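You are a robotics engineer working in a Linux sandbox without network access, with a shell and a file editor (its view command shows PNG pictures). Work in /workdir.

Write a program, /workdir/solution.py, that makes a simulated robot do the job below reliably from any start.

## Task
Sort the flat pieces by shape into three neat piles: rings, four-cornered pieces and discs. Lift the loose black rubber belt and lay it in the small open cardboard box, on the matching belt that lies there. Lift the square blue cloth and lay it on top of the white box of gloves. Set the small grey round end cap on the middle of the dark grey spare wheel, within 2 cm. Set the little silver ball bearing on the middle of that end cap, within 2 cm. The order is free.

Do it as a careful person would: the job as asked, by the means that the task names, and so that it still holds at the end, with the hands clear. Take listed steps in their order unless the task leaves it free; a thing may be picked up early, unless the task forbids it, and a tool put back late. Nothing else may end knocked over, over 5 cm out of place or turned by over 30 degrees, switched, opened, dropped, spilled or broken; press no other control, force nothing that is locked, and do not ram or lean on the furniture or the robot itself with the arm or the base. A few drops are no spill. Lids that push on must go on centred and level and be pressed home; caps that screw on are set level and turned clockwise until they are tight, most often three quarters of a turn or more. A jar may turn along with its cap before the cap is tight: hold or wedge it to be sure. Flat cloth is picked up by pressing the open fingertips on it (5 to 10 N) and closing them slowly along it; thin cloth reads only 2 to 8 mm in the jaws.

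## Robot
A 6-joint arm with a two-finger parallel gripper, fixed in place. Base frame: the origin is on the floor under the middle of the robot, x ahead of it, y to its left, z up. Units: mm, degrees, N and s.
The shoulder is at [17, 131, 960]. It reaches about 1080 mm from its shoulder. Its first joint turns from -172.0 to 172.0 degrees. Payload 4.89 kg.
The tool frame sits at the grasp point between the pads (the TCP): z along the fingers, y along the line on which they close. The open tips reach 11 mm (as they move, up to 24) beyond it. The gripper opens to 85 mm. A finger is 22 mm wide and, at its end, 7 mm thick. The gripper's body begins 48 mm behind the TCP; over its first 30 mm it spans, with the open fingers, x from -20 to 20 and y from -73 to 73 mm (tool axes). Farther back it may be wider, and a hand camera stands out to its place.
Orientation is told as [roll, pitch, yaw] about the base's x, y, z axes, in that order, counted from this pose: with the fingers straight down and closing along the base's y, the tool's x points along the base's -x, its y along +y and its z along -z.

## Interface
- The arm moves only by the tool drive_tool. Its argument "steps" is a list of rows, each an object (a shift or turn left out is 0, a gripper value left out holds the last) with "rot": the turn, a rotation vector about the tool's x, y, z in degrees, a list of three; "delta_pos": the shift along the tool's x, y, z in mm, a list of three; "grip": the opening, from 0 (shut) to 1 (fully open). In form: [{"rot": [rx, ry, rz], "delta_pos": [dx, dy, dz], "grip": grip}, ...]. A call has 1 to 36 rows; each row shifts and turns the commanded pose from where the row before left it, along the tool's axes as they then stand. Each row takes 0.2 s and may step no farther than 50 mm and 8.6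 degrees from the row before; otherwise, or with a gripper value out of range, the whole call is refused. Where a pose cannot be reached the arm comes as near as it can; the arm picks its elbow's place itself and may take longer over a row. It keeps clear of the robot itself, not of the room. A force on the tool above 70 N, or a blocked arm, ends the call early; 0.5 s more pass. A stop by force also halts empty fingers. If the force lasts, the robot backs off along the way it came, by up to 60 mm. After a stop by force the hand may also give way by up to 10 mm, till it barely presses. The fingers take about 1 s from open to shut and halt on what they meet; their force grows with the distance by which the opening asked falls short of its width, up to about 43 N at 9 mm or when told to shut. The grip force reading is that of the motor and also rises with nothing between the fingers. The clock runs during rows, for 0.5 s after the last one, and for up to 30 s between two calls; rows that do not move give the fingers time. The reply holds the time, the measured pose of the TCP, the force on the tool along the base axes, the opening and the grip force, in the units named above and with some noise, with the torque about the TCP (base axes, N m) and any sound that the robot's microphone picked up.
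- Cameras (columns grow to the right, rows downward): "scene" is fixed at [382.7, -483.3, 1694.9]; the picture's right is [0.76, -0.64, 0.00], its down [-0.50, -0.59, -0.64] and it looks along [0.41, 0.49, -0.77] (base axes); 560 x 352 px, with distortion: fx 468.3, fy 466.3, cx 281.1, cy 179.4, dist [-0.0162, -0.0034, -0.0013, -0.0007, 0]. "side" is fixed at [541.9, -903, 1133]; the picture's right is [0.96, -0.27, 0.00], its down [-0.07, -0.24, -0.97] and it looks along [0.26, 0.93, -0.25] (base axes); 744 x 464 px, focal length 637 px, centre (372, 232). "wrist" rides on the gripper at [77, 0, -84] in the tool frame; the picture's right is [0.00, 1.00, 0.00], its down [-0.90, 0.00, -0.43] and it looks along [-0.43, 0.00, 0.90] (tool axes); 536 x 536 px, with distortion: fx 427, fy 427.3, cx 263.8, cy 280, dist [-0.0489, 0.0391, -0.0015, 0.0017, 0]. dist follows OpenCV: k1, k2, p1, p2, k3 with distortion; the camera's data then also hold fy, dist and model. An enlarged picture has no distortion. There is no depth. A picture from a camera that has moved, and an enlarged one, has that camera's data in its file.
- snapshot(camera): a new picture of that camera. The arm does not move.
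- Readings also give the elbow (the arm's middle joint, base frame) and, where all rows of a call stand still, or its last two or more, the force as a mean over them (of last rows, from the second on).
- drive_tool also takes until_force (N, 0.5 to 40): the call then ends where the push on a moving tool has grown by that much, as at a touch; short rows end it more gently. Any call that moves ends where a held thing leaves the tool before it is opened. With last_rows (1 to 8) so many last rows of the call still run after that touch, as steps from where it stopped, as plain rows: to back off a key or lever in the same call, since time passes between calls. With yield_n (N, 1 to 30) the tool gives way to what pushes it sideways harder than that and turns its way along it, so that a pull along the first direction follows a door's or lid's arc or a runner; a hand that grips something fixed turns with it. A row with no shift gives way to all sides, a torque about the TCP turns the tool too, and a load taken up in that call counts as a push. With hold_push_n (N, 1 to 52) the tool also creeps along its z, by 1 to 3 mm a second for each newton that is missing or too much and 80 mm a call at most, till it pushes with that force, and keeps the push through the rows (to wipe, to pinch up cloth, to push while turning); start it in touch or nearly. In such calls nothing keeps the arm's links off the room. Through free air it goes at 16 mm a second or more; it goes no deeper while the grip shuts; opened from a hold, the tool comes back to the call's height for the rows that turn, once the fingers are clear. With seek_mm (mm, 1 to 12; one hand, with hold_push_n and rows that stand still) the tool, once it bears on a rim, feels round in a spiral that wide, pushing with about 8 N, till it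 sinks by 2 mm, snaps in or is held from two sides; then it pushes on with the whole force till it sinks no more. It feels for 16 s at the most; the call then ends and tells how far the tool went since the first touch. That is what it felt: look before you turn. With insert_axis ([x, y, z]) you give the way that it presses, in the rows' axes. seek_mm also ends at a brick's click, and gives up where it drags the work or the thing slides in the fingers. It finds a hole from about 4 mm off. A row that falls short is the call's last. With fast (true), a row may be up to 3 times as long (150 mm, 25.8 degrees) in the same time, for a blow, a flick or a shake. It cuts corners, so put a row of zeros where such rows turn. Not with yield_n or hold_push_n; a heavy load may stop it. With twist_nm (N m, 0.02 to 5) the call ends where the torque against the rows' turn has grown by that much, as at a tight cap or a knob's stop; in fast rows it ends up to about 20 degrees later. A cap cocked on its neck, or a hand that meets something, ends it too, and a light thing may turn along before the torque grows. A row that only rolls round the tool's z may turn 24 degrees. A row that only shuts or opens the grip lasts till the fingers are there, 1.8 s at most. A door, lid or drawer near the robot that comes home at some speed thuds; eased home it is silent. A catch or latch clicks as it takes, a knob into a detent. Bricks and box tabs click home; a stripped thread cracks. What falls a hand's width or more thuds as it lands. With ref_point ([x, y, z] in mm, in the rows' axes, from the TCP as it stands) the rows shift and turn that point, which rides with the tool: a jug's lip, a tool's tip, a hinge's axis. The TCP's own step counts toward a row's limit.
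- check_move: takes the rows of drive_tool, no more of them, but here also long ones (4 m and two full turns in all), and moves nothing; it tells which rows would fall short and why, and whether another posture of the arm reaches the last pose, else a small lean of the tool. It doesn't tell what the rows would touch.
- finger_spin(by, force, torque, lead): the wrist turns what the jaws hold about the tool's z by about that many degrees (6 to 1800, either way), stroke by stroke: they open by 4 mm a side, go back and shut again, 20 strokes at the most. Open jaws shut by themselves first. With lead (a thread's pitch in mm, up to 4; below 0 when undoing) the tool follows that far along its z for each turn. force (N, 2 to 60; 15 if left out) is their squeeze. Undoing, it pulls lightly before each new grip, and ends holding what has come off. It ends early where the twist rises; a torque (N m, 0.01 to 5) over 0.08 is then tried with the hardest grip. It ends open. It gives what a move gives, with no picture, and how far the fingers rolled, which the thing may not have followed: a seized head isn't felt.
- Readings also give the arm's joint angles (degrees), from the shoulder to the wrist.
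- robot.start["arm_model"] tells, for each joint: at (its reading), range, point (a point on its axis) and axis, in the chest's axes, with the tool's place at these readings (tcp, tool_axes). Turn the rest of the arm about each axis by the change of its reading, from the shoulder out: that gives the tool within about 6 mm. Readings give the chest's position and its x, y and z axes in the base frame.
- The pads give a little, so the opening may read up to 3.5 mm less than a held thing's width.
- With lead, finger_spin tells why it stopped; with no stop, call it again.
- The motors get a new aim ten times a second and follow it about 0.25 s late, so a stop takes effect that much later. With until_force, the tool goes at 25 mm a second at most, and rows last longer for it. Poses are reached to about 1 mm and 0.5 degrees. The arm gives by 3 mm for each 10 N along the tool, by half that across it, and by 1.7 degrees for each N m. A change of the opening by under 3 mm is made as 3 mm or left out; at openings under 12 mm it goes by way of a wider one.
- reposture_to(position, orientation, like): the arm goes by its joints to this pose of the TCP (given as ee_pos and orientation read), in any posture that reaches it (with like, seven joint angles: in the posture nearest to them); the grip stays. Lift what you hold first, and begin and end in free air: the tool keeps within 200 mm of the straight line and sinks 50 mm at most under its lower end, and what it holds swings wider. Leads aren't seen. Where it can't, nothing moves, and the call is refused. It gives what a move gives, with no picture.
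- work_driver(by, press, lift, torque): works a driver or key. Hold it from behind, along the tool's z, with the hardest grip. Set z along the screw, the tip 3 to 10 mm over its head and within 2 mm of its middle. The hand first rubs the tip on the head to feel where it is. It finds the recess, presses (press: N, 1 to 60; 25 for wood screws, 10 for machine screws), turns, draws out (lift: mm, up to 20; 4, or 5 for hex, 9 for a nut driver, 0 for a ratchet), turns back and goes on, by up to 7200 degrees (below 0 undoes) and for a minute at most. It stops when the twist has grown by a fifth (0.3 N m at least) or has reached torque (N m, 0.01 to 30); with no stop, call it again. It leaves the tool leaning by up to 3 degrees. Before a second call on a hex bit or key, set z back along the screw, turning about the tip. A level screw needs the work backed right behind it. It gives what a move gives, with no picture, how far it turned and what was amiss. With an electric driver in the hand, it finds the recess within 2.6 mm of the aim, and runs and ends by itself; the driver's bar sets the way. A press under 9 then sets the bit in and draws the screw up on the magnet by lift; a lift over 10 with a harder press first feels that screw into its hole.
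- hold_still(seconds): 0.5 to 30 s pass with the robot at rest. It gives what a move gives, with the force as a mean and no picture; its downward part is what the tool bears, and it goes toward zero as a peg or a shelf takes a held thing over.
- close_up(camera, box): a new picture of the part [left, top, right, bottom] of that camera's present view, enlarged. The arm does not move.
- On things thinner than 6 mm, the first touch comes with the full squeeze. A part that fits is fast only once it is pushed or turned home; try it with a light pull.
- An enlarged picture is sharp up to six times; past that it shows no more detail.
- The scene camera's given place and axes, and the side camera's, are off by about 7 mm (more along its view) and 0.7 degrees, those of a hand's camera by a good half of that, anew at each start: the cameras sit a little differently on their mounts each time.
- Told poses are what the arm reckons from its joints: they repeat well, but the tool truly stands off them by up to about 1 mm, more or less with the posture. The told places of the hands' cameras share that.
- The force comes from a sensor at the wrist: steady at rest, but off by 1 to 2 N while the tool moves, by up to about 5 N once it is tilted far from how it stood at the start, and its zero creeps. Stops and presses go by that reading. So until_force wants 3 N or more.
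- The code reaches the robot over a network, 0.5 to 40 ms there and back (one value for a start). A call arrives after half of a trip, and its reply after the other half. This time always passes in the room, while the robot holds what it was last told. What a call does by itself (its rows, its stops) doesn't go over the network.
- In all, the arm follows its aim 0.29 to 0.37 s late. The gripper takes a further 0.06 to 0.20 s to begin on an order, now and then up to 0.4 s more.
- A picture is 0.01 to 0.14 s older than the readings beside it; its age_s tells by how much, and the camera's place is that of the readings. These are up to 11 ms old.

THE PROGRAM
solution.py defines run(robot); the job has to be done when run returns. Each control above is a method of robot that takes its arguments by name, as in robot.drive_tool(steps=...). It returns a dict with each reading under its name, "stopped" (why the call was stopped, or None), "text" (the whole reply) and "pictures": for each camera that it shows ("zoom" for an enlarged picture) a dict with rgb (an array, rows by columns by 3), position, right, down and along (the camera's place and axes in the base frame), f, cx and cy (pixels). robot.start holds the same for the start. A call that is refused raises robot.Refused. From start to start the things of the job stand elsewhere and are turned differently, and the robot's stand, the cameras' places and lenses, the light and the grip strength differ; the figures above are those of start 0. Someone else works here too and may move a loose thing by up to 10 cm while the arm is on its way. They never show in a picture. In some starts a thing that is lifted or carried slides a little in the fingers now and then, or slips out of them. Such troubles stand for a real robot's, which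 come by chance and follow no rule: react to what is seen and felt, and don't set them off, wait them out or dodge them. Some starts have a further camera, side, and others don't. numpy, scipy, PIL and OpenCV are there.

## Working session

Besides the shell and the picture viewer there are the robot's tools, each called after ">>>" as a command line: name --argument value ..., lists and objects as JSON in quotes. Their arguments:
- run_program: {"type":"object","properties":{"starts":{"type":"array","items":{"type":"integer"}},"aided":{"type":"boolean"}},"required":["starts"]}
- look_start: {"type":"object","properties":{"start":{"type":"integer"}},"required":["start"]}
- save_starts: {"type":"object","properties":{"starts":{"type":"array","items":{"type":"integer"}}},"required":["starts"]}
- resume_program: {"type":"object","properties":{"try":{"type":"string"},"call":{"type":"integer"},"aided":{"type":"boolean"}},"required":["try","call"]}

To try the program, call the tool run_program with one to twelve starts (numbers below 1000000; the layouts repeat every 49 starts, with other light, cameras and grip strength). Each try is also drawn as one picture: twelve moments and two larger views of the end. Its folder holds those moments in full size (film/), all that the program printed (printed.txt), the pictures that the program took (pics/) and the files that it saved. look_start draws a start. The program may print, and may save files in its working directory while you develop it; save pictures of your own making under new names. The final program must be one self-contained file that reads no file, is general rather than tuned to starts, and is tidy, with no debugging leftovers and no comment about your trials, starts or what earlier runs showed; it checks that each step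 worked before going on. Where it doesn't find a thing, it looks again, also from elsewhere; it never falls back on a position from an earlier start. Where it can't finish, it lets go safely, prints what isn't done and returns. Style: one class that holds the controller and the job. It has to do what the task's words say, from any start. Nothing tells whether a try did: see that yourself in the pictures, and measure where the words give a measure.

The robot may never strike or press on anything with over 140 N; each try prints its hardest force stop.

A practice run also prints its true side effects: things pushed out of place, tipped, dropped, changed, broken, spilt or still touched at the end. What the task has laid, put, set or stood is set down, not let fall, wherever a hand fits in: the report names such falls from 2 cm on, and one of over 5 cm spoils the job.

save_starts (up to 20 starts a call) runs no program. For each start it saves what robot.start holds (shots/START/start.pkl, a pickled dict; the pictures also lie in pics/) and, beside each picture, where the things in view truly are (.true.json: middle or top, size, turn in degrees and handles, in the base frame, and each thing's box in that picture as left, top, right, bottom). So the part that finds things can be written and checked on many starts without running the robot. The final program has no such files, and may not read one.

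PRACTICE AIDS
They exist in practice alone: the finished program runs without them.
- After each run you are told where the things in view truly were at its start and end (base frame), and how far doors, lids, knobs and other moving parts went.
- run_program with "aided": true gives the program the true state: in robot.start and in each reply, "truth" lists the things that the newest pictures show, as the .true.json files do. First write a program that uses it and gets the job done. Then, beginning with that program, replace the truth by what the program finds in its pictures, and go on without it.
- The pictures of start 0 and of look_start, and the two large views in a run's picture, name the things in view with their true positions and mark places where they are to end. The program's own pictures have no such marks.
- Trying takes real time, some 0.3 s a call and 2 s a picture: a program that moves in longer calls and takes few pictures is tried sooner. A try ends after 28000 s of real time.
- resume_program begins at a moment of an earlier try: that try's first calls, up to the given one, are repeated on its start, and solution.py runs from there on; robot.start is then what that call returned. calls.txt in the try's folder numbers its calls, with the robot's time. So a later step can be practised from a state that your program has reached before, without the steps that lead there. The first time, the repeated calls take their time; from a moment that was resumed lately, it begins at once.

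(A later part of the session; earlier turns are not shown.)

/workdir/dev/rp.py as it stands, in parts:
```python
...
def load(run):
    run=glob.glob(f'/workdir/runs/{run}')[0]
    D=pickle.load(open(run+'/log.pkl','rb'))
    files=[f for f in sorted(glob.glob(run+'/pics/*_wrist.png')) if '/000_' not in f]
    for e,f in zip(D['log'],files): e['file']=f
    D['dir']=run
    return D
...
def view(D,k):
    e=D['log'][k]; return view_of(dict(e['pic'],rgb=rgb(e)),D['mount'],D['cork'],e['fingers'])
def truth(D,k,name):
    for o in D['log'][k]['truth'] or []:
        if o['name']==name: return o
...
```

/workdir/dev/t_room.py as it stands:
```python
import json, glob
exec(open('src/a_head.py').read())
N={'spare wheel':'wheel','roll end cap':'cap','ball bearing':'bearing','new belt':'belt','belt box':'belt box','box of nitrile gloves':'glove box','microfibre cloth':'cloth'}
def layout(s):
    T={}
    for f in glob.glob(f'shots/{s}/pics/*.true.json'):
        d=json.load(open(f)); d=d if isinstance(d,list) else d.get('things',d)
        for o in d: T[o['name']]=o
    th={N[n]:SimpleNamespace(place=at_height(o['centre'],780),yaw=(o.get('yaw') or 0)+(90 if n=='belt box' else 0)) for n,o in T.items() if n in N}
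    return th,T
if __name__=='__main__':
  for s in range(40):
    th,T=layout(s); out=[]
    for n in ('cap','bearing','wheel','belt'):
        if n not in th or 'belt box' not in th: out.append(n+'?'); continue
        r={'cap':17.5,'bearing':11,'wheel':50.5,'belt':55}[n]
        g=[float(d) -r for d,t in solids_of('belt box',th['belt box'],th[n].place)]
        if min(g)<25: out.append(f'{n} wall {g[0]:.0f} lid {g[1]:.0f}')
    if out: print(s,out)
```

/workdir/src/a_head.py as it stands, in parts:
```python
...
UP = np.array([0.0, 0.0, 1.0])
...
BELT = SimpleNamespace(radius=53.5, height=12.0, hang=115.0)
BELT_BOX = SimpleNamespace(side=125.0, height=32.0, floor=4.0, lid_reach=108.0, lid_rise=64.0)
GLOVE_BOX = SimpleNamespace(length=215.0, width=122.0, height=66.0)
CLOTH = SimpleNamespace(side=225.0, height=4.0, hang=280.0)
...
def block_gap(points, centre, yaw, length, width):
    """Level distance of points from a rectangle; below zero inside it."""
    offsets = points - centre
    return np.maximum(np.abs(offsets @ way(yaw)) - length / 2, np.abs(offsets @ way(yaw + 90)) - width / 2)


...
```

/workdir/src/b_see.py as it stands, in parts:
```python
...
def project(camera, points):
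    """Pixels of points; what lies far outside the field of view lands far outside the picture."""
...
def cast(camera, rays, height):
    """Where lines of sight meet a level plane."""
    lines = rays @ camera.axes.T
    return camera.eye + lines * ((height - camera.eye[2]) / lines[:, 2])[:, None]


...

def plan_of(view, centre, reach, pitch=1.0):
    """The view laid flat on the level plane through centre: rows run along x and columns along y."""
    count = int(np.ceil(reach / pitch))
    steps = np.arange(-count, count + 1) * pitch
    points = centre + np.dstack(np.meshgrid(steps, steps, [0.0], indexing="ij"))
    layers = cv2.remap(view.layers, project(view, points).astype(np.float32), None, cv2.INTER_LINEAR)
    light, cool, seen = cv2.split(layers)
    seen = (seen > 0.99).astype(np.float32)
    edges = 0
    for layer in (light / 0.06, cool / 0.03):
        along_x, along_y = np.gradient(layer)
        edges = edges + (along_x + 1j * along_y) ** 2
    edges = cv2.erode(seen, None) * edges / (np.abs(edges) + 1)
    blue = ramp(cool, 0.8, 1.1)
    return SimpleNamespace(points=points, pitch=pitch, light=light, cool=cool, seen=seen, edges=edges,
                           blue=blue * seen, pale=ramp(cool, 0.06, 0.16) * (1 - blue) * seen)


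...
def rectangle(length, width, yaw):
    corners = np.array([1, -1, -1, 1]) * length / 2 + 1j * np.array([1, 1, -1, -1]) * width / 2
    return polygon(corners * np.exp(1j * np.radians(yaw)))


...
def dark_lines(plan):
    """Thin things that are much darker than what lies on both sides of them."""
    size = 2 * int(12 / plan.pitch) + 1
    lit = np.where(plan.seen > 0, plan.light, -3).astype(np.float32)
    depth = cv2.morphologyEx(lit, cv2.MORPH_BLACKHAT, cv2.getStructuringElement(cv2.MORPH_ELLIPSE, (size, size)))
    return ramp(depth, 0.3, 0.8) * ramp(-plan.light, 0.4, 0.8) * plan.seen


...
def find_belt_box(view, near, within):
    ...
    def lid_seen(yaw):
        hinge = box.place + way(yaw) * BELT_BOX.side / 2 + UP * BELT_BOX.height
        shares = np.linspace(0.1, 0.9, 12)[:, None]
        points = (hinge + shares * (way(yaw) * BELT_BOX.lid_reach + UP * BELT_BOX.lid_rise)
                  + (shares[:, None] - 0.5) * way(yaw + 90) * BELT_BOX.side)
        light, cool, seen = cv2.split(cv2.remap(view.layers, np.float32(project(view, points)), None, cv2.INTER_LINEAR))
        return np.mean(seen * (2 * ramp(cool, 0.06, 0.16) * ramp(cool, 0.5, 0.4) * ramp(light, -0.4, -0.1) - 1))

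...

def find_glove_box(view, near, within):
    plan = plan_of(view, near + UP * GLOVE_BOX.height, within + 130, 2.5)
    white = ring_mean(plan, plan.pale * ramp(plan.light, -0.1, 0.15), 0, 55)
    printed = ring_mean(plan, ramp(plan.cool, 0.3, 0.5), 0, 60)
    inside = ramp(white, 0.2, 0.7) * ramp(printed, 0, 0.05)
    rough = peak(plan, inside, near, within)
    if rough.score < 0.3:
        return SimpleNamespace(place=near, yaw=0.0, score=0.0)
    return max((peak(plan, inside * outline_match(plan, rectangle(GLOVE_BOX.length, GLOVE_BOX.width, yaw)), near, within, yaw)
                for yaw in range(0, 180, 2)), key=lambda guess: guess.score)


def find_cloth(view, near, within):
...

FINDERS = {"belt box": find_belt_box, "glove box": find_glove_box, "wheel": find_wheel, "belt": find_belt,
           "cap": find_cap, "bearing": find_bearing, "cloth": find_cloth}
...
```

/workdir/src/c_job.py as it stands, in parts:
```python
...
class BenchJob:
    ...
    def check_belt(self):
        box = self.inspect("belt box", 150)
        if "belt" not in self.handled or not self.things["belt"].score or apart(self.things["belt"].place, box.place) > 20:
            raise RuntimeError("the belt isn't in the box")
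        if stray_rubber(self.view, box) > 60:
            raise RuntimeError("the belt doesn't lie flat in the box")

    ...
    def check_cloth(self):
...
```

```bash
cd /workdir; cat dev/rp.py; cat dev/t_stray.py; cat dev/x_belt.py; ls runs; ls runs/020* | head -30
```

```text
import pickle, glob, sys, cv2, numpy as np
exec(open('/workdir/src/a_head.py').read()); exec(open('/workdir/src/b_see.py').read())
np.set_printoptions(precision=1, suppress=True, linewidth=200)
def load(run):
    run=glob.glob(f'/workdir/runs/{run}')[0]
    D=pickle.load(open(run+'/log.pkl','rb'))
    files=[f for f in sorted(glob.glob(run+'/pics/*_wrist.png')) if '/000_' not in f]
    for e,f in zip(D['log'],files): e['file']=f
    D['dir']=run
    return D
def rgb(e): return cv2.imread(e['file'])[...,::-1].copy()
def view(D,k):
    e=D['log'][k]; return view_of(dict(e['pic'],rgb=rgb(e)),D['mount'],D['cork'],e['fingers'])
def truth(D,k,name):
    for o in D['log'][k]['truth'] or []:
        if o['name']==name: return o
def sheet(items,out,cols=5,scale=0.6):
    ims=[]
    for D,k in items:
        im=cv2.resize(cv2.imread(D['log'][k]['file']),None,fx=scale,fy=scale,interpolation=cv2.INTER_AREA)
        cv2.putText(im,D['dir'].split('/')[-1]+f' #{k}',(3,14),0,.45,(0,255,255)); ims.append(im)
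    while len(ims)%cols: ims.append(ims[0]*0)
    cv2.imwrite(out,np.vstack([np.hstack(ims[k:k+cols]) for k in range(0,len(ims),cols)]))
if __name__=='__main__':
    items=[]
    for a in sys.argv[1:]:
        r,ks=a.split(':'); D=load(r); items+=[(D,int(k)) for k in ks.split(',')]
    sheet(items,'/workdir/v/m1.png',min(5,len(items)))
import re,sys
exec(open('/workdir/dev/rp.py').read().split("if __name__")[0])
ims=[]
for d in sorted(glob.glob('/workdir/runs/016_*')+glob.glob('/workdir/runs/020_*')+glob.glob('/workdir/runs/023_*')):
    if '400007' in d: continue
    D=load(d.split('/')[-1]); tr=open(d+'/trace.txt').read(); out=[]
    for k,p,y in re.findall(r'>> (?:check|box)_belt.*?picture #(\d+)\s+sight belt box (\[.*?\]) yaw (\S+)',tr,re.S):
        v=view(D,int(k)); box=SimpleNamespace(place=np.array(eval(p)),yaw=float(y))
        plan=plan_of(v,box.place+UP*24,100); r=np.linalg.norm(plan.points[...,:2]-box.place[:2],axis=2)
        black=np.percentile(plan.light[np.abs(r-53.5)<2],30); card=np.median(plan.light[r<35])
        m=(plan.light<black+0.25*(card-black))&(plan.seen>0)&(dark_lines(plan)>.5)
        out.append('%d/%d/%d in%d A%d'%((m&(r>62)&(r<95)).sum(),(m&(r>64)&(r<95)).sum(),(m&(r>66)&(r<95)).sum(),(m&(r<38)).sum(),((plan.light<black+0.3*(card-black))&(r<62)).sum()))
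    print(d.split('/')[-1],' | '.join(out))


N={'spare wheel':'wheel','roll end cap':'cap','ball bearing':'bearing','new belt':'belt','belt box':'belt box','box of nitrile gloves':'glove box','microfibre cloth':'cloth'}
def tru(robot):
    return {o['name']:o for o in robot.snapshot(camera='wrist')['truth']}
def setup(robot):
    job=BenchJob(robot)
    T={o['name']:o for o in robot.start['truth']}
    job.bench=780.; job.mount=np.zeros(6)
    job.things={N[n]:SimpleNamespace(score=1,place=at_height(o['centre'],780),yaw=(o.get('yaw') or 0)+(90 if n=='belt box' else 0)) for n,o in T.items() if n in N}
    return job
def run(robot):
    self=job=setup(robot); rng=np.random.default_rng(1)
    box,belt=job.things['belt box'],job.things['belt']
    style=min(product((1, -1), LEANS), key=lambda style: self.belt_grasp(belt, *style)[1] + self.belt_release(box, *style)[1])
    job.opening=26.
    g=self.belt_grasp(belt,*style)[0]
    job.travel(raised(g,40))
    self.move(raised(self.touch_down(g), 0.7))
    self.shut_on("belt", 0.6, 8, [belt.place-UP*60])
    self.move(np.concatenate([self.pose[:3] + self.way_out(belt) + UP * 15, self.pose[3:]]), step=10)
    seat=self.belt_release(box,*style)[0]; u=(box.place-at_height(seat,780))/BELT.radius; A=np.array([u,np.cross(UP,u),UP])
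    def at(ahead,height,side=0,tilt=0):
        p=seat.copy(); p[:3]+=u*ahead+UP*height+A[1]*side; p[5]+=tilt*np.sign(u@way(p[3]+90)); return p
    def rep():
        t=tru(robot)['new belt']; return t
    self.travel(at(20,110))
    if VARIANT.get('swing'):
        for tilt in (0,15,30,40):
            self.move(at(60,110,40,tilt),step=25); self.move(at(20,110,0,tilt),step=25)
            for k in range(5):
                t=rep(); print('tilt',tilt,'t',k*.5,(A@(t['centre']-self.pose[:3])).round(),((np.array(t['corners'])-self.pose[:3])@A.T).round().astype(int).tolist(),round(t['top_z']-self.pose[2]))
                robot.hold_still(seconds=0.5+k*.13)
    for name,path in VARIANT.get('paths',{}).items():
        out=[]; rng=np.random.default_rng(VARIANT.get('seed',2))
        for k in range(VARIANT['n']):
            e=np.append(rng.normal(0,VARIANT['sd'],2),[0,rng.normal(0,2),0,0]); d=rng.uniform(0,360)
            self.move(at(20,100),step=25); self.move(at(20+50*way(d)[0],110,50*way(d)[1]),at(path[0][0],110,0,*path[0][3:]),step=25)
            self.move(at(*path[0])+e,step=15)
            self.move(*[at(*p)+e for p in path[1:]],step=5)
            T=tru(robot); t=T['new belt']; now=at_height(T['belt box']['centre'],780) if 'belt box' in T else box.place
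            seat[:3]+=now-box.place; box.place=now; c=A@(t['centre']-box.place)
            out.append('%+.0f,%+.0f,%.0f/%.0f%s'%(*c,t['top_z']-780,'*(e%+.0f,%+.0f)'%tuple(A[:2,:2]@e[:2]) if t['top_z']>818 else ''))
        print(name,' '.join(out))
    self.release(11)
003_start0
004_start0
005_start9
006_start9
007_start9
008_start9
009_start9
010_start9
011_start9
012_start9
013_start3
014_start1
014_start12
014_start18
014_start2
014_start20
014_start21
014_start22
014_start4
015_start1
016_start12
016_start18
016_start2
016_start34
016_start4
016_start9
017_start3
017_start5
017_start6
018_start3
018_start6
019_start3
019_start6
020_start0
020_start10
020_start11
020_start13
020_start14
020_start3
020_start5
020_start6
020_start7
020_start8
021_start0
022_start13
023_start1000
023_start15
023_start16
023_start17
023_start19
023_start2001
023_start30003
023_start400007
024_start400007
025_start400007
runs/020_start0:
calls.txt
film
film.png
log.pkl
pics
printed.txt
solution.py
trace.txt

runs/020_start10:
calls.txt
film
film.png
log.pkl
pics
printed.txt
solution.py
trace.txt

runs/020_start11:
calls.txt
film
film.png
log.pkl
pics
printed.txt
solution.py
trace.txt
```

View /workdir/start0/pics/000_scene.png

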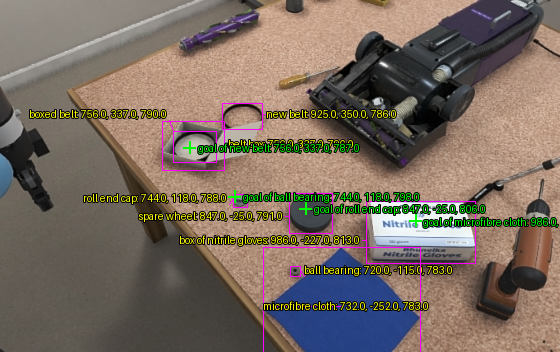

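```bash
cd /workdir; cat > dev/t_stray2.py <<'EOF'
import re,sys
exec(open('/workdir/dev/rp.py').read().split("if __name__")[0])
ims=[]
for d in sorted(glob.glob('/workdir/runs/020_*')+glob.glob('/workdir/runs/023_*')):
    if '400007' in d: continue
    D=load(d.split('/')[-1]); tr=open(d+'/trace.txt').read(); out=[]
    m=re.findall(r'>> check_belt.*?picture #(\d+)\s+sight belt box (\[.*?\]) yaw (\S+)',tr,re.S)
    k,p,y=m[0]
    v=view(D,int(k)); box=SimpleNamespace(place=np.array(eval(p)),yaw=float(y))
    plan=plan_of(v,box.place+UP*28,95,0.7)
    im=cv2.remap(cv2.imread(D['log'][int(k)]['file']),project(v,plan.points).astype(np.float32),None,cv2.INTER_LINEAR)
    cv2.putText(im,d.split('/')[-1],(3,14),0,.45,(0,255,255)); ims.append(im)
while len(ims)%6: ims.append(ims[0]*0)
cv2.imwrite('/workdir/v/m1.png',np.vstack([np.hstack(ims[k:k+6]) for k in range(0,len(ims),6)]))
EOF
python dev/t_stray2.py
```

```text
(no output)
```

View /workdir/v/m1.png

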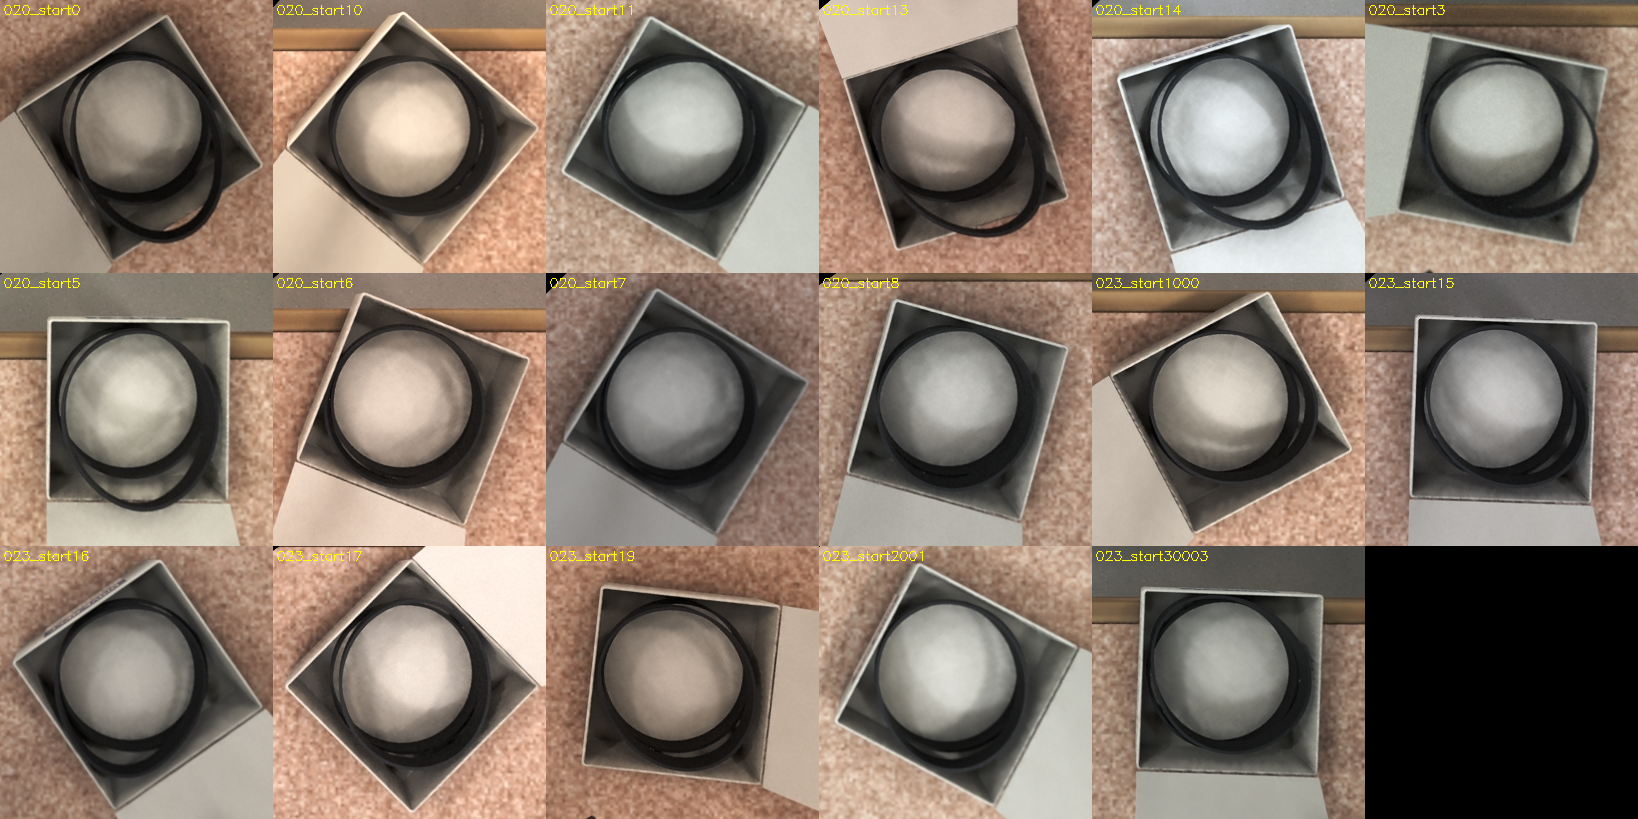

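```bash
cd /workdir; cat > dev/t_stray3.py <<'EOF'
import re,sys
exec(open('/workdir/dev/rp.py').read().split("if __name__")[0])
for d in sorted(glob.glob('/workdir/runs/016_*')+glob.glob('/workdir/runs/020_*')+glob.glob('/workdir/runs/023_*')):
    if '400007' in d: continue
    D=load(d.split('/')[-1]); tr=open(d+'/trace.txt').read(); out=[]
    for k,p,y in re.findall(r'>> (?:check|box)_belt.*?picture #(\d+)\s+sight belt box (\[.*?\]) yaw (\S+)',tr,re.S):
        v=view(D,int(k)); box=SimpleNamespace(place=np.array(eval(p)),yaw=float(y))
        plan=plan_of(v,box.place+UP*32,115); r=np.linalg.norm(plan.points[...,:2]-box.place[:2],axis=2)
        gap=block_gap(plan.points,box.place,box.yaw,125,125)
        black=np.percentile(plan.light[r<60],10); card=np.median(plan.light[r<35])
        m=(plan.light<black+0.3*(card-black))&(plan.seen>0)&(dark_lines(plan)>.5)
        m2=dark_lines(plan)>.7
        out.append('%d/%d/%d : %d/%d'%((m&(gap>-1)&(gap<25)).sum(),(m&(gap>0)&(gap<25)).sum(),(m&(gap>1)&(gap<25)).sum(),(m2&(gap>0)&(gap<25)).sum(),(m2&(gap>1)&(gap<25)).sum()))
    print(d.split('/')[-1],' | '.join(out))
EOF
python dev/t_stray3.py
```

```text
016_start12 0/0/0 : 67/67 | 0/0/0 : 82/82 | 0/0/0 : 89/89
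016_start18 0/0/0 : 13/13 | 0/0/0 : 25/25 | 0/0/0 : 20/19
016_start2 30/30/30 : 20/20 | 2/2/2 : 38/38 | 0/0/0 : 11/11
016_start34 4/4/4 : 7/7 | 0/0/0 : 12/12 | 0/0/0 : 8/8
016_start4 3/3/3 : 13/13 | 0/0/0 : 33/33 | 0/0/0 : 35/35
016_start9 67/67/64 : 34/26 | 46/46/45 : 56/47 | 46/46/45 : 53/44
020_start0 638/638/638 : 764/764 | 356/335/310 : 609/584 | 371/349/324 : 588/563
020_start10 87/87/87 : 97/97 | 22/22/22 : 82/82 | 15/15/15 : 103/103
020_start11 0/0/0 : 9/9 | 0/0/0 : 10/10 | 0/0/0 : 10/10
020_start13 0/0/0 : 6/4 | 286/264/241 : 300/274 | 298/274/251 : 305/278
020_start14 172/132/132 : 172/171 | 217/175/135 : 367/324 | 197/152/118 : 294/257
020_start3 16/16/16 : 1/1 | 118/100/67 : 131/94 | 104/82/49 : 119/82
020_start5 52/33/33 : 37/36 | 171/143/105 : 210/170 | 167/137/99 : 210/170
020_start6 145/145/145 : 123/123 | 19/19/19 : 160/160 | 28/28/28 : 161/161
020_start7 26/26/26 : 16/16 | 0/0/0 : 23/23 | 0/0/0 : 22/22
020_start8 11/10/10 : 2/2 | 0/0/0 : 15/15 | 0/0/0 : 2/2
023_start1000 259/259/258 : 155/154 | 70/70/70 : 174/173 | 78/78/78 : 193/192
023_start15 39/37/35 : 32/29 | 0/0/0 : 26/24 | 1/1/1 : 27/25
023_start16 1/0/0 : 0/0 | 0/0/0 : 31/31 | 0/0/0 : 0/0
023_start17 118/118/118 : 277/277 | 11/11/11 : 312/312 | 0/0/0 : 310/310
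023_start19 10/0/0 : 2/2 | 2/0/0 : 3/3 | 0/0/0 : 2/2
023_start2001 25/4/4 : 1/1 | 0/0/0 : 2/2 | 0/0/0 : 9/9
023_start30003 39/39/36 : 75/66 | 8/7/7 : 74/64 | 17/4/4 : 86/76
```

```bash
cd /workdir; cat > dev/t_stray3.py <<'EOF'
import re,sys
exec(open('/workdir/dev/rp.py').read().split("if __name__")[0])
def sample(view, pts): return cv2.remap(view.layers, np.float32(project(view, pts)), None, cv2.INTER_LINEAR)
for d in sorted(glob.glob('/workdir/runs/016_*')+glob.glob('/workdir/runs/020_*')+glob.glob('/workdir/runs/023_*')):
    if '400007' in d: continue
    D=load(d.split('/')[-1]); tr=open(d+'/trace.txt').read(); out=[]
    for k,p,y in re.findall(r'>> (?:check|box)_belt.*?picture #(\d+)\s+sight belt box (\[.*?\]) yaw (\S+)',tr,re.S):
        v=view(D,int(k)); box=SimpleNamespace(place=np.array(eval(p)),yaw=float(y))
        plan=plan_of(v,box.place+UP*32,115); r=np.linalg.norm(plan.points[...,:2]-box.place[:2],axis=2)
        black=np.percentile(plan.light[r<60],10); card=np.median(plan.light[r<35])
        o=rectangle(124,124,box.yaw); res=[]
        for w in (1.0,2.0,3.0):
            c=o[None]*np.linspace(1-w/62,1+w/62,9)[:,None]
            L=sample(v,box.place+np.dstack([c.real,c.imag,32+0*c.real]))
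            rim=((L[...,0]-black)/(card-black)).max(0)
            res.append('%d,%d,m%.2f'%((rim<.25).sum()/2,(rim<.4).sum()/2,rim.min()))
        out.append(' '.join(res))
    print(d.split('/')[-1],' | '.join(out))
EOF
python dev/t_stray3.py
```

```text
016_start12 0,0,m0.87 0,0,m0.88 0,0,m0.89 | 0,0,m0.81 0,0,m0.88 0,0,m0.93 | 0,0,m0.86 0,0,m0.93 0,0,m0.93
016_start18 0,0,m0.83 0,0,m0.83 0,0,m0.83 | 0,0,m1.01 0,0,m1.01 0,0,m1.01 | 0,0,m0.86 0,0,m0.95 0,0,m0.94
016_start2 0,0,m0.82 0,0,m0.86 0,0,m0.85 | 0,0,m0.68 0,0,m0.91 0,0,m0.94 | 0,0,m0.76 0,0,m0.91 0,0,m0.93
016_start34 0,0,m0.81 0,0,m0.86 0,0,m0.86 | 0,0,m0.91 0,0,m0.93 0,0,m0.93 | 0,0,m0.87 0,0,m0.93 0,0,m0.93
016_start4 0,0,m0.81 0,0,m0.82 0,0,m0.82 | 0,0,m0.88 0,0,m0.99 0,0,m0.98 | 0,0,m0.83 0,0,m0.99 0,0,m0.99
016_start9 0,0,m0.83 0,0,m0.83 0,0,m0.81 | 0,0,m0.92 0,0,m0.91 0,0,m0.91 | 0,0,m0.94 0,0,m0.94 0,0,m0.93
020_start0 0,0,m0.54 0,0,m0.75 0,0,m0.75 | 14,18,m-0.16 7,11,m-0.02 0,4,m0.27 | 13,18,m-0.13 7,11,m-0.00 0,5,m0.25
020_start10 0,0,m0.79 0,0,m0.81 0,0,m0.82 | 0,0,m0.81 0,0,m0.92 0,0,m0.91 | 0,0,m0.85 0,0,m0.89 0,0,m0.90
020_start11 0,0,m0.69 0,0,m0.80 0,0,m0.85 | 0,0,m0.81 0,0,m0.87 0,0,m0.87 | 0,0,m0.83 0,0,m0.87 0,0,m0.87
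020_start13 0,0,m0.78 0,0,m0.82 0,0,m0.82 | 13,15,m-0.09 4,8,m0.03 0,2,m0.22 | 13,17,m-0.08 5,8,m0.00 1,2,m0.16
020_start14 0,0,m0.68 0,0,m0.85 0,0,m0.85 | 23,31,m-0.04 9,15,m0.03 1,4,m0.22 | 32,35,m-0.04 10,16,m0.10 1,4,m0.23
020_start3 0,0,m0.70 0,0,m0.83 0,0,m0.84 | 7,10,m0.10 0,5,m0.24 0,0,m0.43 | 6,11,m0.09 0,4,m0.25 0,0,m0.46
020_start5 0,0,m0.77 0,0,m0.83 0,0,m0.83 | 13,19,m-0.06 5,8,m0.08 1,3,m0.22 | 13,22,m-0.08 5,7,m0.07 0,3,m0.25
020_start6 0,0,m0.58 0,0,m0.85 0,0,m0.83 | 0,0,m0.64 0,0,m0.92 0,0,m0.93 | 0,0,m0.63 0,0,m0.84 0,0,m0.93
020_start7 0,0,m0.56 0,0,m0.80 0,0,m0.80 | 0,0,m0.72 0,0,m0.87 0,0,m0.86 | 0,0,m0.70 0,0,m0.86 0,0,m0.86
020_start8 0,0,m0.74 0,0,m0.77 0,0,m0.79 | 0,0,m0.86 0,0,m0.93 0,0,m0.91 | 0,0,m0.85 0,0,m0.93 0,0,m0.93
023_start1000 0,0,m0.73 0,0,m0.74 0,0,m0.74 | 0,0,m0.77 0,0,m0.91 0,0,m0.89 | 0,0,m0.72 0,0,m0.88 0,0,m0.85
023_start15 0,0,m0.75 0,0,m0.81 0,0,m0.82 | 0,0,m0.86 0,0,m0.94 0,0,m0.94 | 0,0,m0.90 0,0,m0.92 0,0,m0.92
023_start16 0,0,m0.79 0,0,m0.80 0,0,m0.80 | 0,0,m0.85 0,0,m0.89 0,0,m0.89 | 0,0,m0.86 0,0,m0.88 0,0,m0.87
023_start17 0,0,m0.62 0,0,m0.87 0,0,m0.87 | 0,0,m0.87 0,0,m0.96 0,0,m0.95 | 0,0,m0.88 0,0,m0.96 0,0,m0.96
023_start19 0,0,m0.73 0,0,m0.84 0,0,m0.85 | 0,0,m0.86 0,0,m0.95 0,0,m0.95 | 0,0,m0.84 0,0,m0.95 0,0,m0.95
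023_start2001 0,0,m0.71 0,0,m0.76 0,0,m0.75 | 0,0,m0.81 0,0,m0.81 0,0,m0.81 | 0,0,m0.79 0,0,m0.83 0,0,m0.83
023_start30003 0,0,m0.74 0,0,m0.80 0,0,m0.80 | 0,0,m0.85 0,0,m0.87 0,0,m0.87 | 0,0,m0.83 0,0,m0.85 0,0,m0.85
```

```bash
cd /workdir; cat dev/t_drape.py; cat dev/x_cloth.py; ls shots | head -60 | tr '\n' ' '; ls dev
```

```text
import pickle
exec(open('/workdir/dev/t_room.py').read().split("if __name__")[0])
exec(open('src/b_see.py').read()); exec(open('src/c_job.py').read())
for s in range(40):
    th,T=layout(s); b=th['glove box']; c=th['cloth']
    job=BenchJob(SimpleNamespace(start=pickle.load(open(f'shots/{s}/start.pkl','rb'))))
    path=[job.in_reach(p) for p in job.drape_poses(b)]
    P=np.vstack([np.linspace(p,q,6) for p,q in zip(path,path[1:])])
    drill=c.place+[254,-184,0]; chuck=c.place+[349,-141,0]
    H=np.vstack([job.hand(p,34) for p in P])
    d=min(np.linalg.norm((H-(drill+(chuck-drill)*t))[:,:2],axis=1)[H[:,2]<1020].min() for t in np.linspace(-0.5,1.3,9))
    print(s,'drag %.0f lean %.0f hand-drill %.0f'%(path[0][3]+90,np.hypot(*path[-1][4:]),d), 'wheel %.0f'%min(apart(p,th['wheel'].place) for p in P),end=' | ' if s%2==0 else '\n')


N={'spare wheel':'wheel','roll end cap':'cap','ball bearing':'bearing','new belt':'belt','belt box':'belt box','box of nitrile gloves':'glove box','microfibre cloth':'cloth'}
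def tru(robot):
    r=robot.snapshot(camera='scene')
    return {o['name']:o for o in r['truth']}
def run(robot):
    job=BenchJob(robot)
    T={o['name']:o for o in robot.start['truth']}
    job.bench=780.; job.mount=np.zeros(6)
    job.things={N[n]:SimpleNamespace(score=1,place=at_height(o['centre'],780),yaw=(o.get('yaw') or 0)+(90 if n=='belt box' else 0)) for n,o in T.items() if n in N}
    box=job.things['glove box']
    C=np.array(T['microfibre cloth']['own_corners']); mid=C.mean(0); mid[2]=784
    job.things['cloth'].yaw=angle_of(C[1]-C[0])
    if VARIANT['pinch']=='edge': outs=[(C[k]+C[k-1])/2-mid for k in range(4)]; inset=VARIANT['inset']
    else: outs=[C[k]-mid for k in range(4)]; inset=38
    poses=[job.hand_at(at_height(mid+o-way(angle_of(o))*inset,784),angle_of(o)-90) for o in outs]
    grasp=job.easiest(poses,28,['cloth'])[0]
    job.opening=28.
    job.travel(raised(grasp,30))
    job.move(raised(grasp,-14),step=4,until_force=5)
    job.drive([{"grip": max(share, 0) * 28 / FULL_OPENING} for share in 1 - np.arange(10) / 7], hold_push_n=7)
    job.opening=0.
    job.shut_on("cloth", 0.8, 25, [job.pose[:3]])
    hanging = pose_of(at_height(mid,780) + UP * 330, grasp[3])
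    job.move(grasp + (hanging - grasp) * [0.2, 0.2, 0.4, 0, 0, 0], hanging, step=30)
    top=box.place+UP*66
    def along(angle): return [job.hand_at(top + way(angle) * a + UP * h, angle - 90) for a,h in VARIANT['path']]
    angle=min(box.yaw+np.array(VARIANT['angles']),key=lambda a: abs(wrap(a-35))+max(apart(along(a)[-1],job.hub)-980,0))
    path=along(angle)
    job.move(raised(path[0],1110-path[0][2]),step=25)
    c=tru(robot).get('microfibre cloth'); print('w',job.width,'hang',c and (np.array(c['own_corners'])-job.pose[:3]).round().tolist())
    job.move(*path[:2],step=25); job.move(*path[2:-1],step=15); job.move(path[-1],step=10,until_force=6)
    job.held=None; job.set_jaws(34)
    job.move(np.concatenate([job.pose[:3] - job.axes[:, 2] * 90, job.pose[3:]]), step=25)
    job.opening=85.; job.travel(job.view_pose(top,230))
    r=robot.snapshot(camera='wrist')
    cv2.imwrite('end.png',r['pictures']['wrist']['rgb'][...,::-1])
    c={o['name']:o for o in r['truth']}['microfibre cloth']
    A=np.array([way(angle),way(angle+90),UP])
    print('drag',round(angle),'centre',(A@(c['centre']-top)).round(),'open',c['lies_open'],'top',c['top_z'],((np.array(c['own_corners'])-top)@A.T).round().tolist())
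0 1 10 11 12 13 14 15 16 17 18 19 2 20 21 22 23 24 25 26 27 28 29 3 30 31 32 33 34 35 36 37 38 39 4 5 6 7 8 9 base.py
collect1.py
ends.py
explore1.py
explore2.py
explore3.py
explore4.py
explore5.py
explore6.py
explore7.py
explore8.py
mont.py
motion.py
rp.py
t_b2.py
t_belt.py
t_cal.py
t_col.py
t_col2.py
t_col3.py
t_drape.py
t_hang.py
t_moved.py
t_moved2.py
t_room.py
t_see.py
t_stray.py
t_stray2.py
t_stray3.py
tail.py
x_belt.py
x_cloth.py
x_cloth2.py
x_rep.py
```

```bash
cd /workdir; cat dev/t_room.py | head -30; python dev/t_drape.py
```

```text
import json, glob
exec(open('src/a_head.py').read())
N={'spare wheel':'wheel','roll end cap':'cap','ball bearing':'bearing','new belt':'belt','belt box':'belt box','box of nitrile gloves':'glove box','microfibre cloth':'cloth'}
def layout(s):
    T={}
    for f in glob.glob(f'shots/{s}/pics/*.true.json'):
        d=json.load(open(f)); d=d if isinstance(d,list) else d.get('things',d)
        for o in d: T[o['name']]=o
    th={N[n]:SimpleNamespace(place=at_height(o['centre'],780),yaw=(o.get('yaw') or 0)+(90 if n=='belt box' else 0)) for n,o in T.items() if n in N}
    return th,T
if __name__=='__main__':
  for s in range(40):
    th,T=layout(s); out=[]
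    for n in ('cap','bearing','wheel','belt'):
        if n not in th or 'belt box' not in th: out.append(n+'?'); continue
        r={'cap':17.5,'bearing':11,'wheel':50.5,'belt':55}[n]
        g=[float(d) -r for d,t in solids_of('belt box',th['belt box'],th[n].place)]
        if min(g)<25: out.append(f'{n} wall {g[0]:.0f} lid {g[1]:.0f}')
    if out: print(s,out)
0 drag 49 lean 22 hand-drill 104 wheel 237 | 1 drag -4 lean 27 hand-drill 116 wheel 339
2 drag -13 lean 0 hand-drill 152 wheel 400 | 3 drag 10 lean 21 hand-drill 137 wheel 249
4 drag 9 lean 25 hand-drill 188 wheel 323 | 5 drag -19 lean 42 hand-drill 106 wheel 282
6 drag 0 lean 15 hand-drill 219 wheel 187 | 7 drag -13 lean 0 hand-drill 191 wheel 117
8 drag -7 lean 4 hand-drill 121 wheel 191 | 9 drag 10 lean 23 hand-drill 205 wheel 333
10 drag 19 lean 3 hand-drill 168 wheel 446 | 11 drag 13 lean 8 hand-drill 147 wheel 457
12 drag 8 lean 17 hand-drill 152 wheel 386 | 13 drag -23 lean 20 hand-drill 172 wheel 269
14 drag -12 lean 19 hand-drill 182 wheel 199 | 15 drag -5 lean 11 hand-drill 153 wheel 152
16 drag 9 lean 5 hand-drill 135 wheel 253 | 17 drag -2 lean 18 hand-drill 206 wheel 345
18 drag 23 lean 33 hand-drill 162 wheel 363 | 19 drag 6 lean 20 hand-drill 123 wheel 383
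20 drag 56 lean 0 hand-drill 103 wheel 275 | 21 drag -13 lean 10 hand-drill 127 wheel 254
22 drag -1 lean 0 hand-drill 219 wheel 345 | 23 drag 7 lean 13 hand-drill 158 wheel 292
24 drag -9 lean 13 hand-drill 166 wheel 188 | 25 drag 1 lean 34 hand-drill 108 wheel 333
26 drag -6 lean 17 hand-drill 118 wheel 418 | 27 drag -22 lean 11 hand-drill 131 wheel 404
28 drag 0 lean 21 hand-drill 169 wheel 190 | 29 drag 2 lean 13 hand-drill 242 wheel 323
30 drag 3 lean 10 hand-drill 168 wheel 324 | 31 drag -8 lean 40 hand-drill 86 wheel 380
32 drag -1 lean 14 hand-drill 202 wheel 392 | 33 drag 0 lean 13 hand-drill 96 wheel 311
34 drag 16 lean 28 hand-drill 181 wheel 320 | 35 drag -25 lean 26 hand-drill 105 wheel 225
36 drag 7 lean 12 hand-drill 226 wheel 218 | 37 drag 20 lean 3 hand-drill 215 wheel 305
38 drag -8 lean 1 hand-drill 141 wheel 335 | 39 drag -4 lean 30 hand-drill 141 wheel 435
```

```bash
cd /workdir; python - <<'EOF'
import re
def sub(path, old, new, n=1):
    s=open(path).read(); assert s.count(old)==n, (path, old[:60], s.count(old)); open(path,'w').write(s.replace(old,new))
B='src/b_see.py'; C='src/c_job.py'
sub(B,'''def plan_of(view, centre, reach, pitch=1.0):''','''def layers_at(view, points):
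    """The view's three layers at a grid of points."""
    return cv2.split(cv2.remap(view.layers, np.float32(project(view, points)), None, cv2.INTER_LINEAR))


def plan_of(view, centre, reach, pitch=1.0):''')
sub(B,'''    layers = cv2.remap(view.layers, project(view, points).astype(np.float32), None, cv2.INTER_LINEAR)
    light, cool, seen = cv2.split(layers)
''','''    light, cool, seen = layers_at(view, points)
''')
sub(B,'''cv2.split(cv2.remap(view.layers, np.float32(project(view, points)), None, cv2.INTER_LINEAR))
        return np.mean''','''layers_at(view, points)
        return np.mean''')
sub(B,'''def find_glove_box(''','''def rim_is_bare(view, box):
    """Whether the belt box's rim shows as pale card all round, with no rubber lying across it."""
    inside = plan_of(view, box.place + UP * BELT_BOX.height, BELT.radius).light
    band = rectangle(BELT_BOX.side - 1, BELT_BOX.side - 1, box.yaw) * np.linspace(0.968, 1.032, 9)[:, None]
    light, _, seen = layers_at(view, box.place + np.dstack([band.real, band.imag, np.full(band.shape, BELT_BOX.height)]))
    return np.all(light.max(axis=0)[seen.min(axis=0) > 0.99] > np.percentile(inside, (5, 80)).mean())


def find_glove_box(''')
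sub(B,'''FINDERS = {''','''def cloth_with_heights(view, cloth, box):
    """The cloth's points, with those that are seen against the glove box's top put at that height."""
    lifted = cast(view, (cloth.points - view.eye) @ view.axes, box.place[2] + GLOVE_BOX.height + CLOTH.height)
    on_top = block_gap(lifted, box.place, box.yaw, GLOVE_BOX.length, GLOVE_BOX.width) < 0
    return np.where(on_top[:, None], lifted, cloth.points), on_top


FINDERS = {''')
EOF
cat > dev/t_chk.py <<'EOF'
import re,sys
exec(open('/workdir/dev/rp.py').read().split("if __name__")[0])
for d in sorted(glob.glob('/workdir/runs/016_*')+glob.glob('/workdir/runs/020_*')+glob.glob('/workdir/runs/023_*')):
    if '400007' in d: continue
    D=load(d.split('/')[-1]); tr=open(d+'/trace.txt').read(); out=[]
    for k,p,y in re.findall(r'>> (?:check|box)_belt.*?picture #(\d+)\s+sight belt box (\[.*?\]) yaw (\S+)',tr,re.S):
        v=view(D,int(k)); box=SimpleNamespace(place=np.array(eval(p)),yaw=float(y))
        out.append(str(rim_is_bare(v,box)))
    p,y=re.findall(r'sight glove box (\[.*?\]) yaw (\S+)',tr)[-1]; box=SimpleNamespace(place=np.array(eval(p)),yaw=float(y))
    k=re.findall(r'>> check_cloth.*?picture #(\d+)',tr,re.S)[-1]; v=view(D,int(k))
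    c=find_cloth(v,box.place,130); P,on=cloth_with_heights(v,c,box)
    pl=plan_of(v,box.place+UP*70,200,2.0); top=block_gap(pl.points,box.place,box.yaw,215,122)<0
    mid=pl.points[pl.blue>.5].mean(0)
    t=truth(D,int(k),'microfibre cloth')
    print(d.split('/')[-1],out,'off',(P.mean(0)-box.place)[:2],(mid-box.place)[:2],'on %.2f cover %.2f score %.2f'%(on.mean(),pl.blue[top].mean(),c.score), t and (np.array(t['centre'])-box.place))
EOF
python dev/t_chk.py
```

```text
016_start12 ['True', 'True', 'True'] off [23.   4.1] [16.3  3.7] on 0.83 cover 0.90 score 0.91 [ 9.4 -6.4 64. ]
016_start18 ['True', 'True', 'True'] off [-15.7   2.8] [-21.9   5.1] on 0.79 cover 0.75 score 0.87 [-22.6  -1.   67.2]
016_start2 ['True', 'True', 'True'] off [ 3.6 17.7] [-3.8 15.6] on 0.83 cover 0.76 score 0.85 [-11.1  13.3  67.8]
016_start34 ['True', 'True', 'True'] off [-1.9 11.9] [-8.7 12.1] on 0.81 cover 0.87 score 0.91 [ 3.2 -3.6 62.9]
016_start4 ['True', 'True', 'True'] off [-14.7  16.5] [-20.3  15.3] on 0.79 cover 0.61 score 0.80 [-6.2 32.2 75.7]
016_start9 ['True', 'True', 'True'] off [  5.8 -14.6] [ -1.5 -14.8] on 0.87 cover 0.87 score 0.89 [-3.5 -3.6 64.7]
020_start0 ['True', 'False', 'False'] off [4.5 0.8] [-5.4  3.3] on 0.74 cover 0.61 score 0.83 [-4.6 -0.2 71.5]
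020_start10 ['True', 'True', 'True'] off [-0.3 -2.5] [-4.8 -1.7] on 0.83 cover 0.93 score 0.93 [-2.7 -0.9 73.9]
020_start11 ['True', 'True', 'True'] off [1.8 4.6] [-5.2  6. ] on 0.72 cover 0.70 score 0.87 [-1.  -1.1 71.3]
020_start13 ['True', 'False', 'False'] off [0.2 5.7] [-5.8  5. ] on 0.73 cover 0.64 score 0.84 [-5.9 -1.4 70.3]
020_start14 ['True', 'False', 'False'] off [5.2 8.7] [-2.9  8.6] on 0.71 cover 0.68 score 0.87 [-1.7  0.6 69.7]
020_start3 ['True', 'False', 'False'] off [0.3 0.8] [-7.1  3. ] on 0.71 cover 0.65 score 0.86 [-6.3 -2.8 71.2]
020_start5 ['True', 'False', 'False'] off [ 9.2 11.6] [-0.2 12.9] on 0.76 cover 0.67 score 0.85 [-3.3  7.6 68.5]
020_start6 ['True', 'True', 'True'] off [-1.1  7.1] [-6.  7.] on 0.75 cover 0.70 score 0.85 [-2.   0.1 69.5]
020_start7 ['True', 'True', 'True'] off [0.9 7.6] [-4.4  7.4] on 0.73 cover 0.65 score 0.84 [-4.1  1.2 71.6]
020_start8 ['True', 'True', 'True'] off [0.8 7.1] [-2.3  6.8] on 0.88 cover 0.88 score 0.89 [-3.1  0.9 75.7]
023_start1000 ['True', 'True', 'True'] off [-4.6 -2.9] [-7.4 -2.6] on 0.87 cover 0.89 score 0.89 None
023_start15 ['True', 'True', 'True'] off [3.5 6.8] [-0.8  6.4] on 0.84 cover 0.89 score 0.91 None
023_start16 ['True', 'True', 'True'] off [0.2 1.6] [-6.   3.3] on 0.72 cover 0.66 score 0.86 None
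023_start17 ['True', 'True', 'True'] off [ 2.5 -2.6] [-4.1 -1. ] on 0.77 cover 0.93 score 0.95 None
023_start19 ['True', 'True', 'True'] off [ 9.4 -0.8] [ 4.8 -0.4] on 0.88 cover 0.95 score 0.92 None
023_start2001 ['True', 'True', 'True'] off [5.1 5.2] [-1.5  5.4] on 0.75 cover 0.81 score 0.91 None
023_start30003 ['True', 'True', 'True'] off [3.6 5.6] [-1.3  5.3] on 0.84 cover 0.90 score 0.91 None
```

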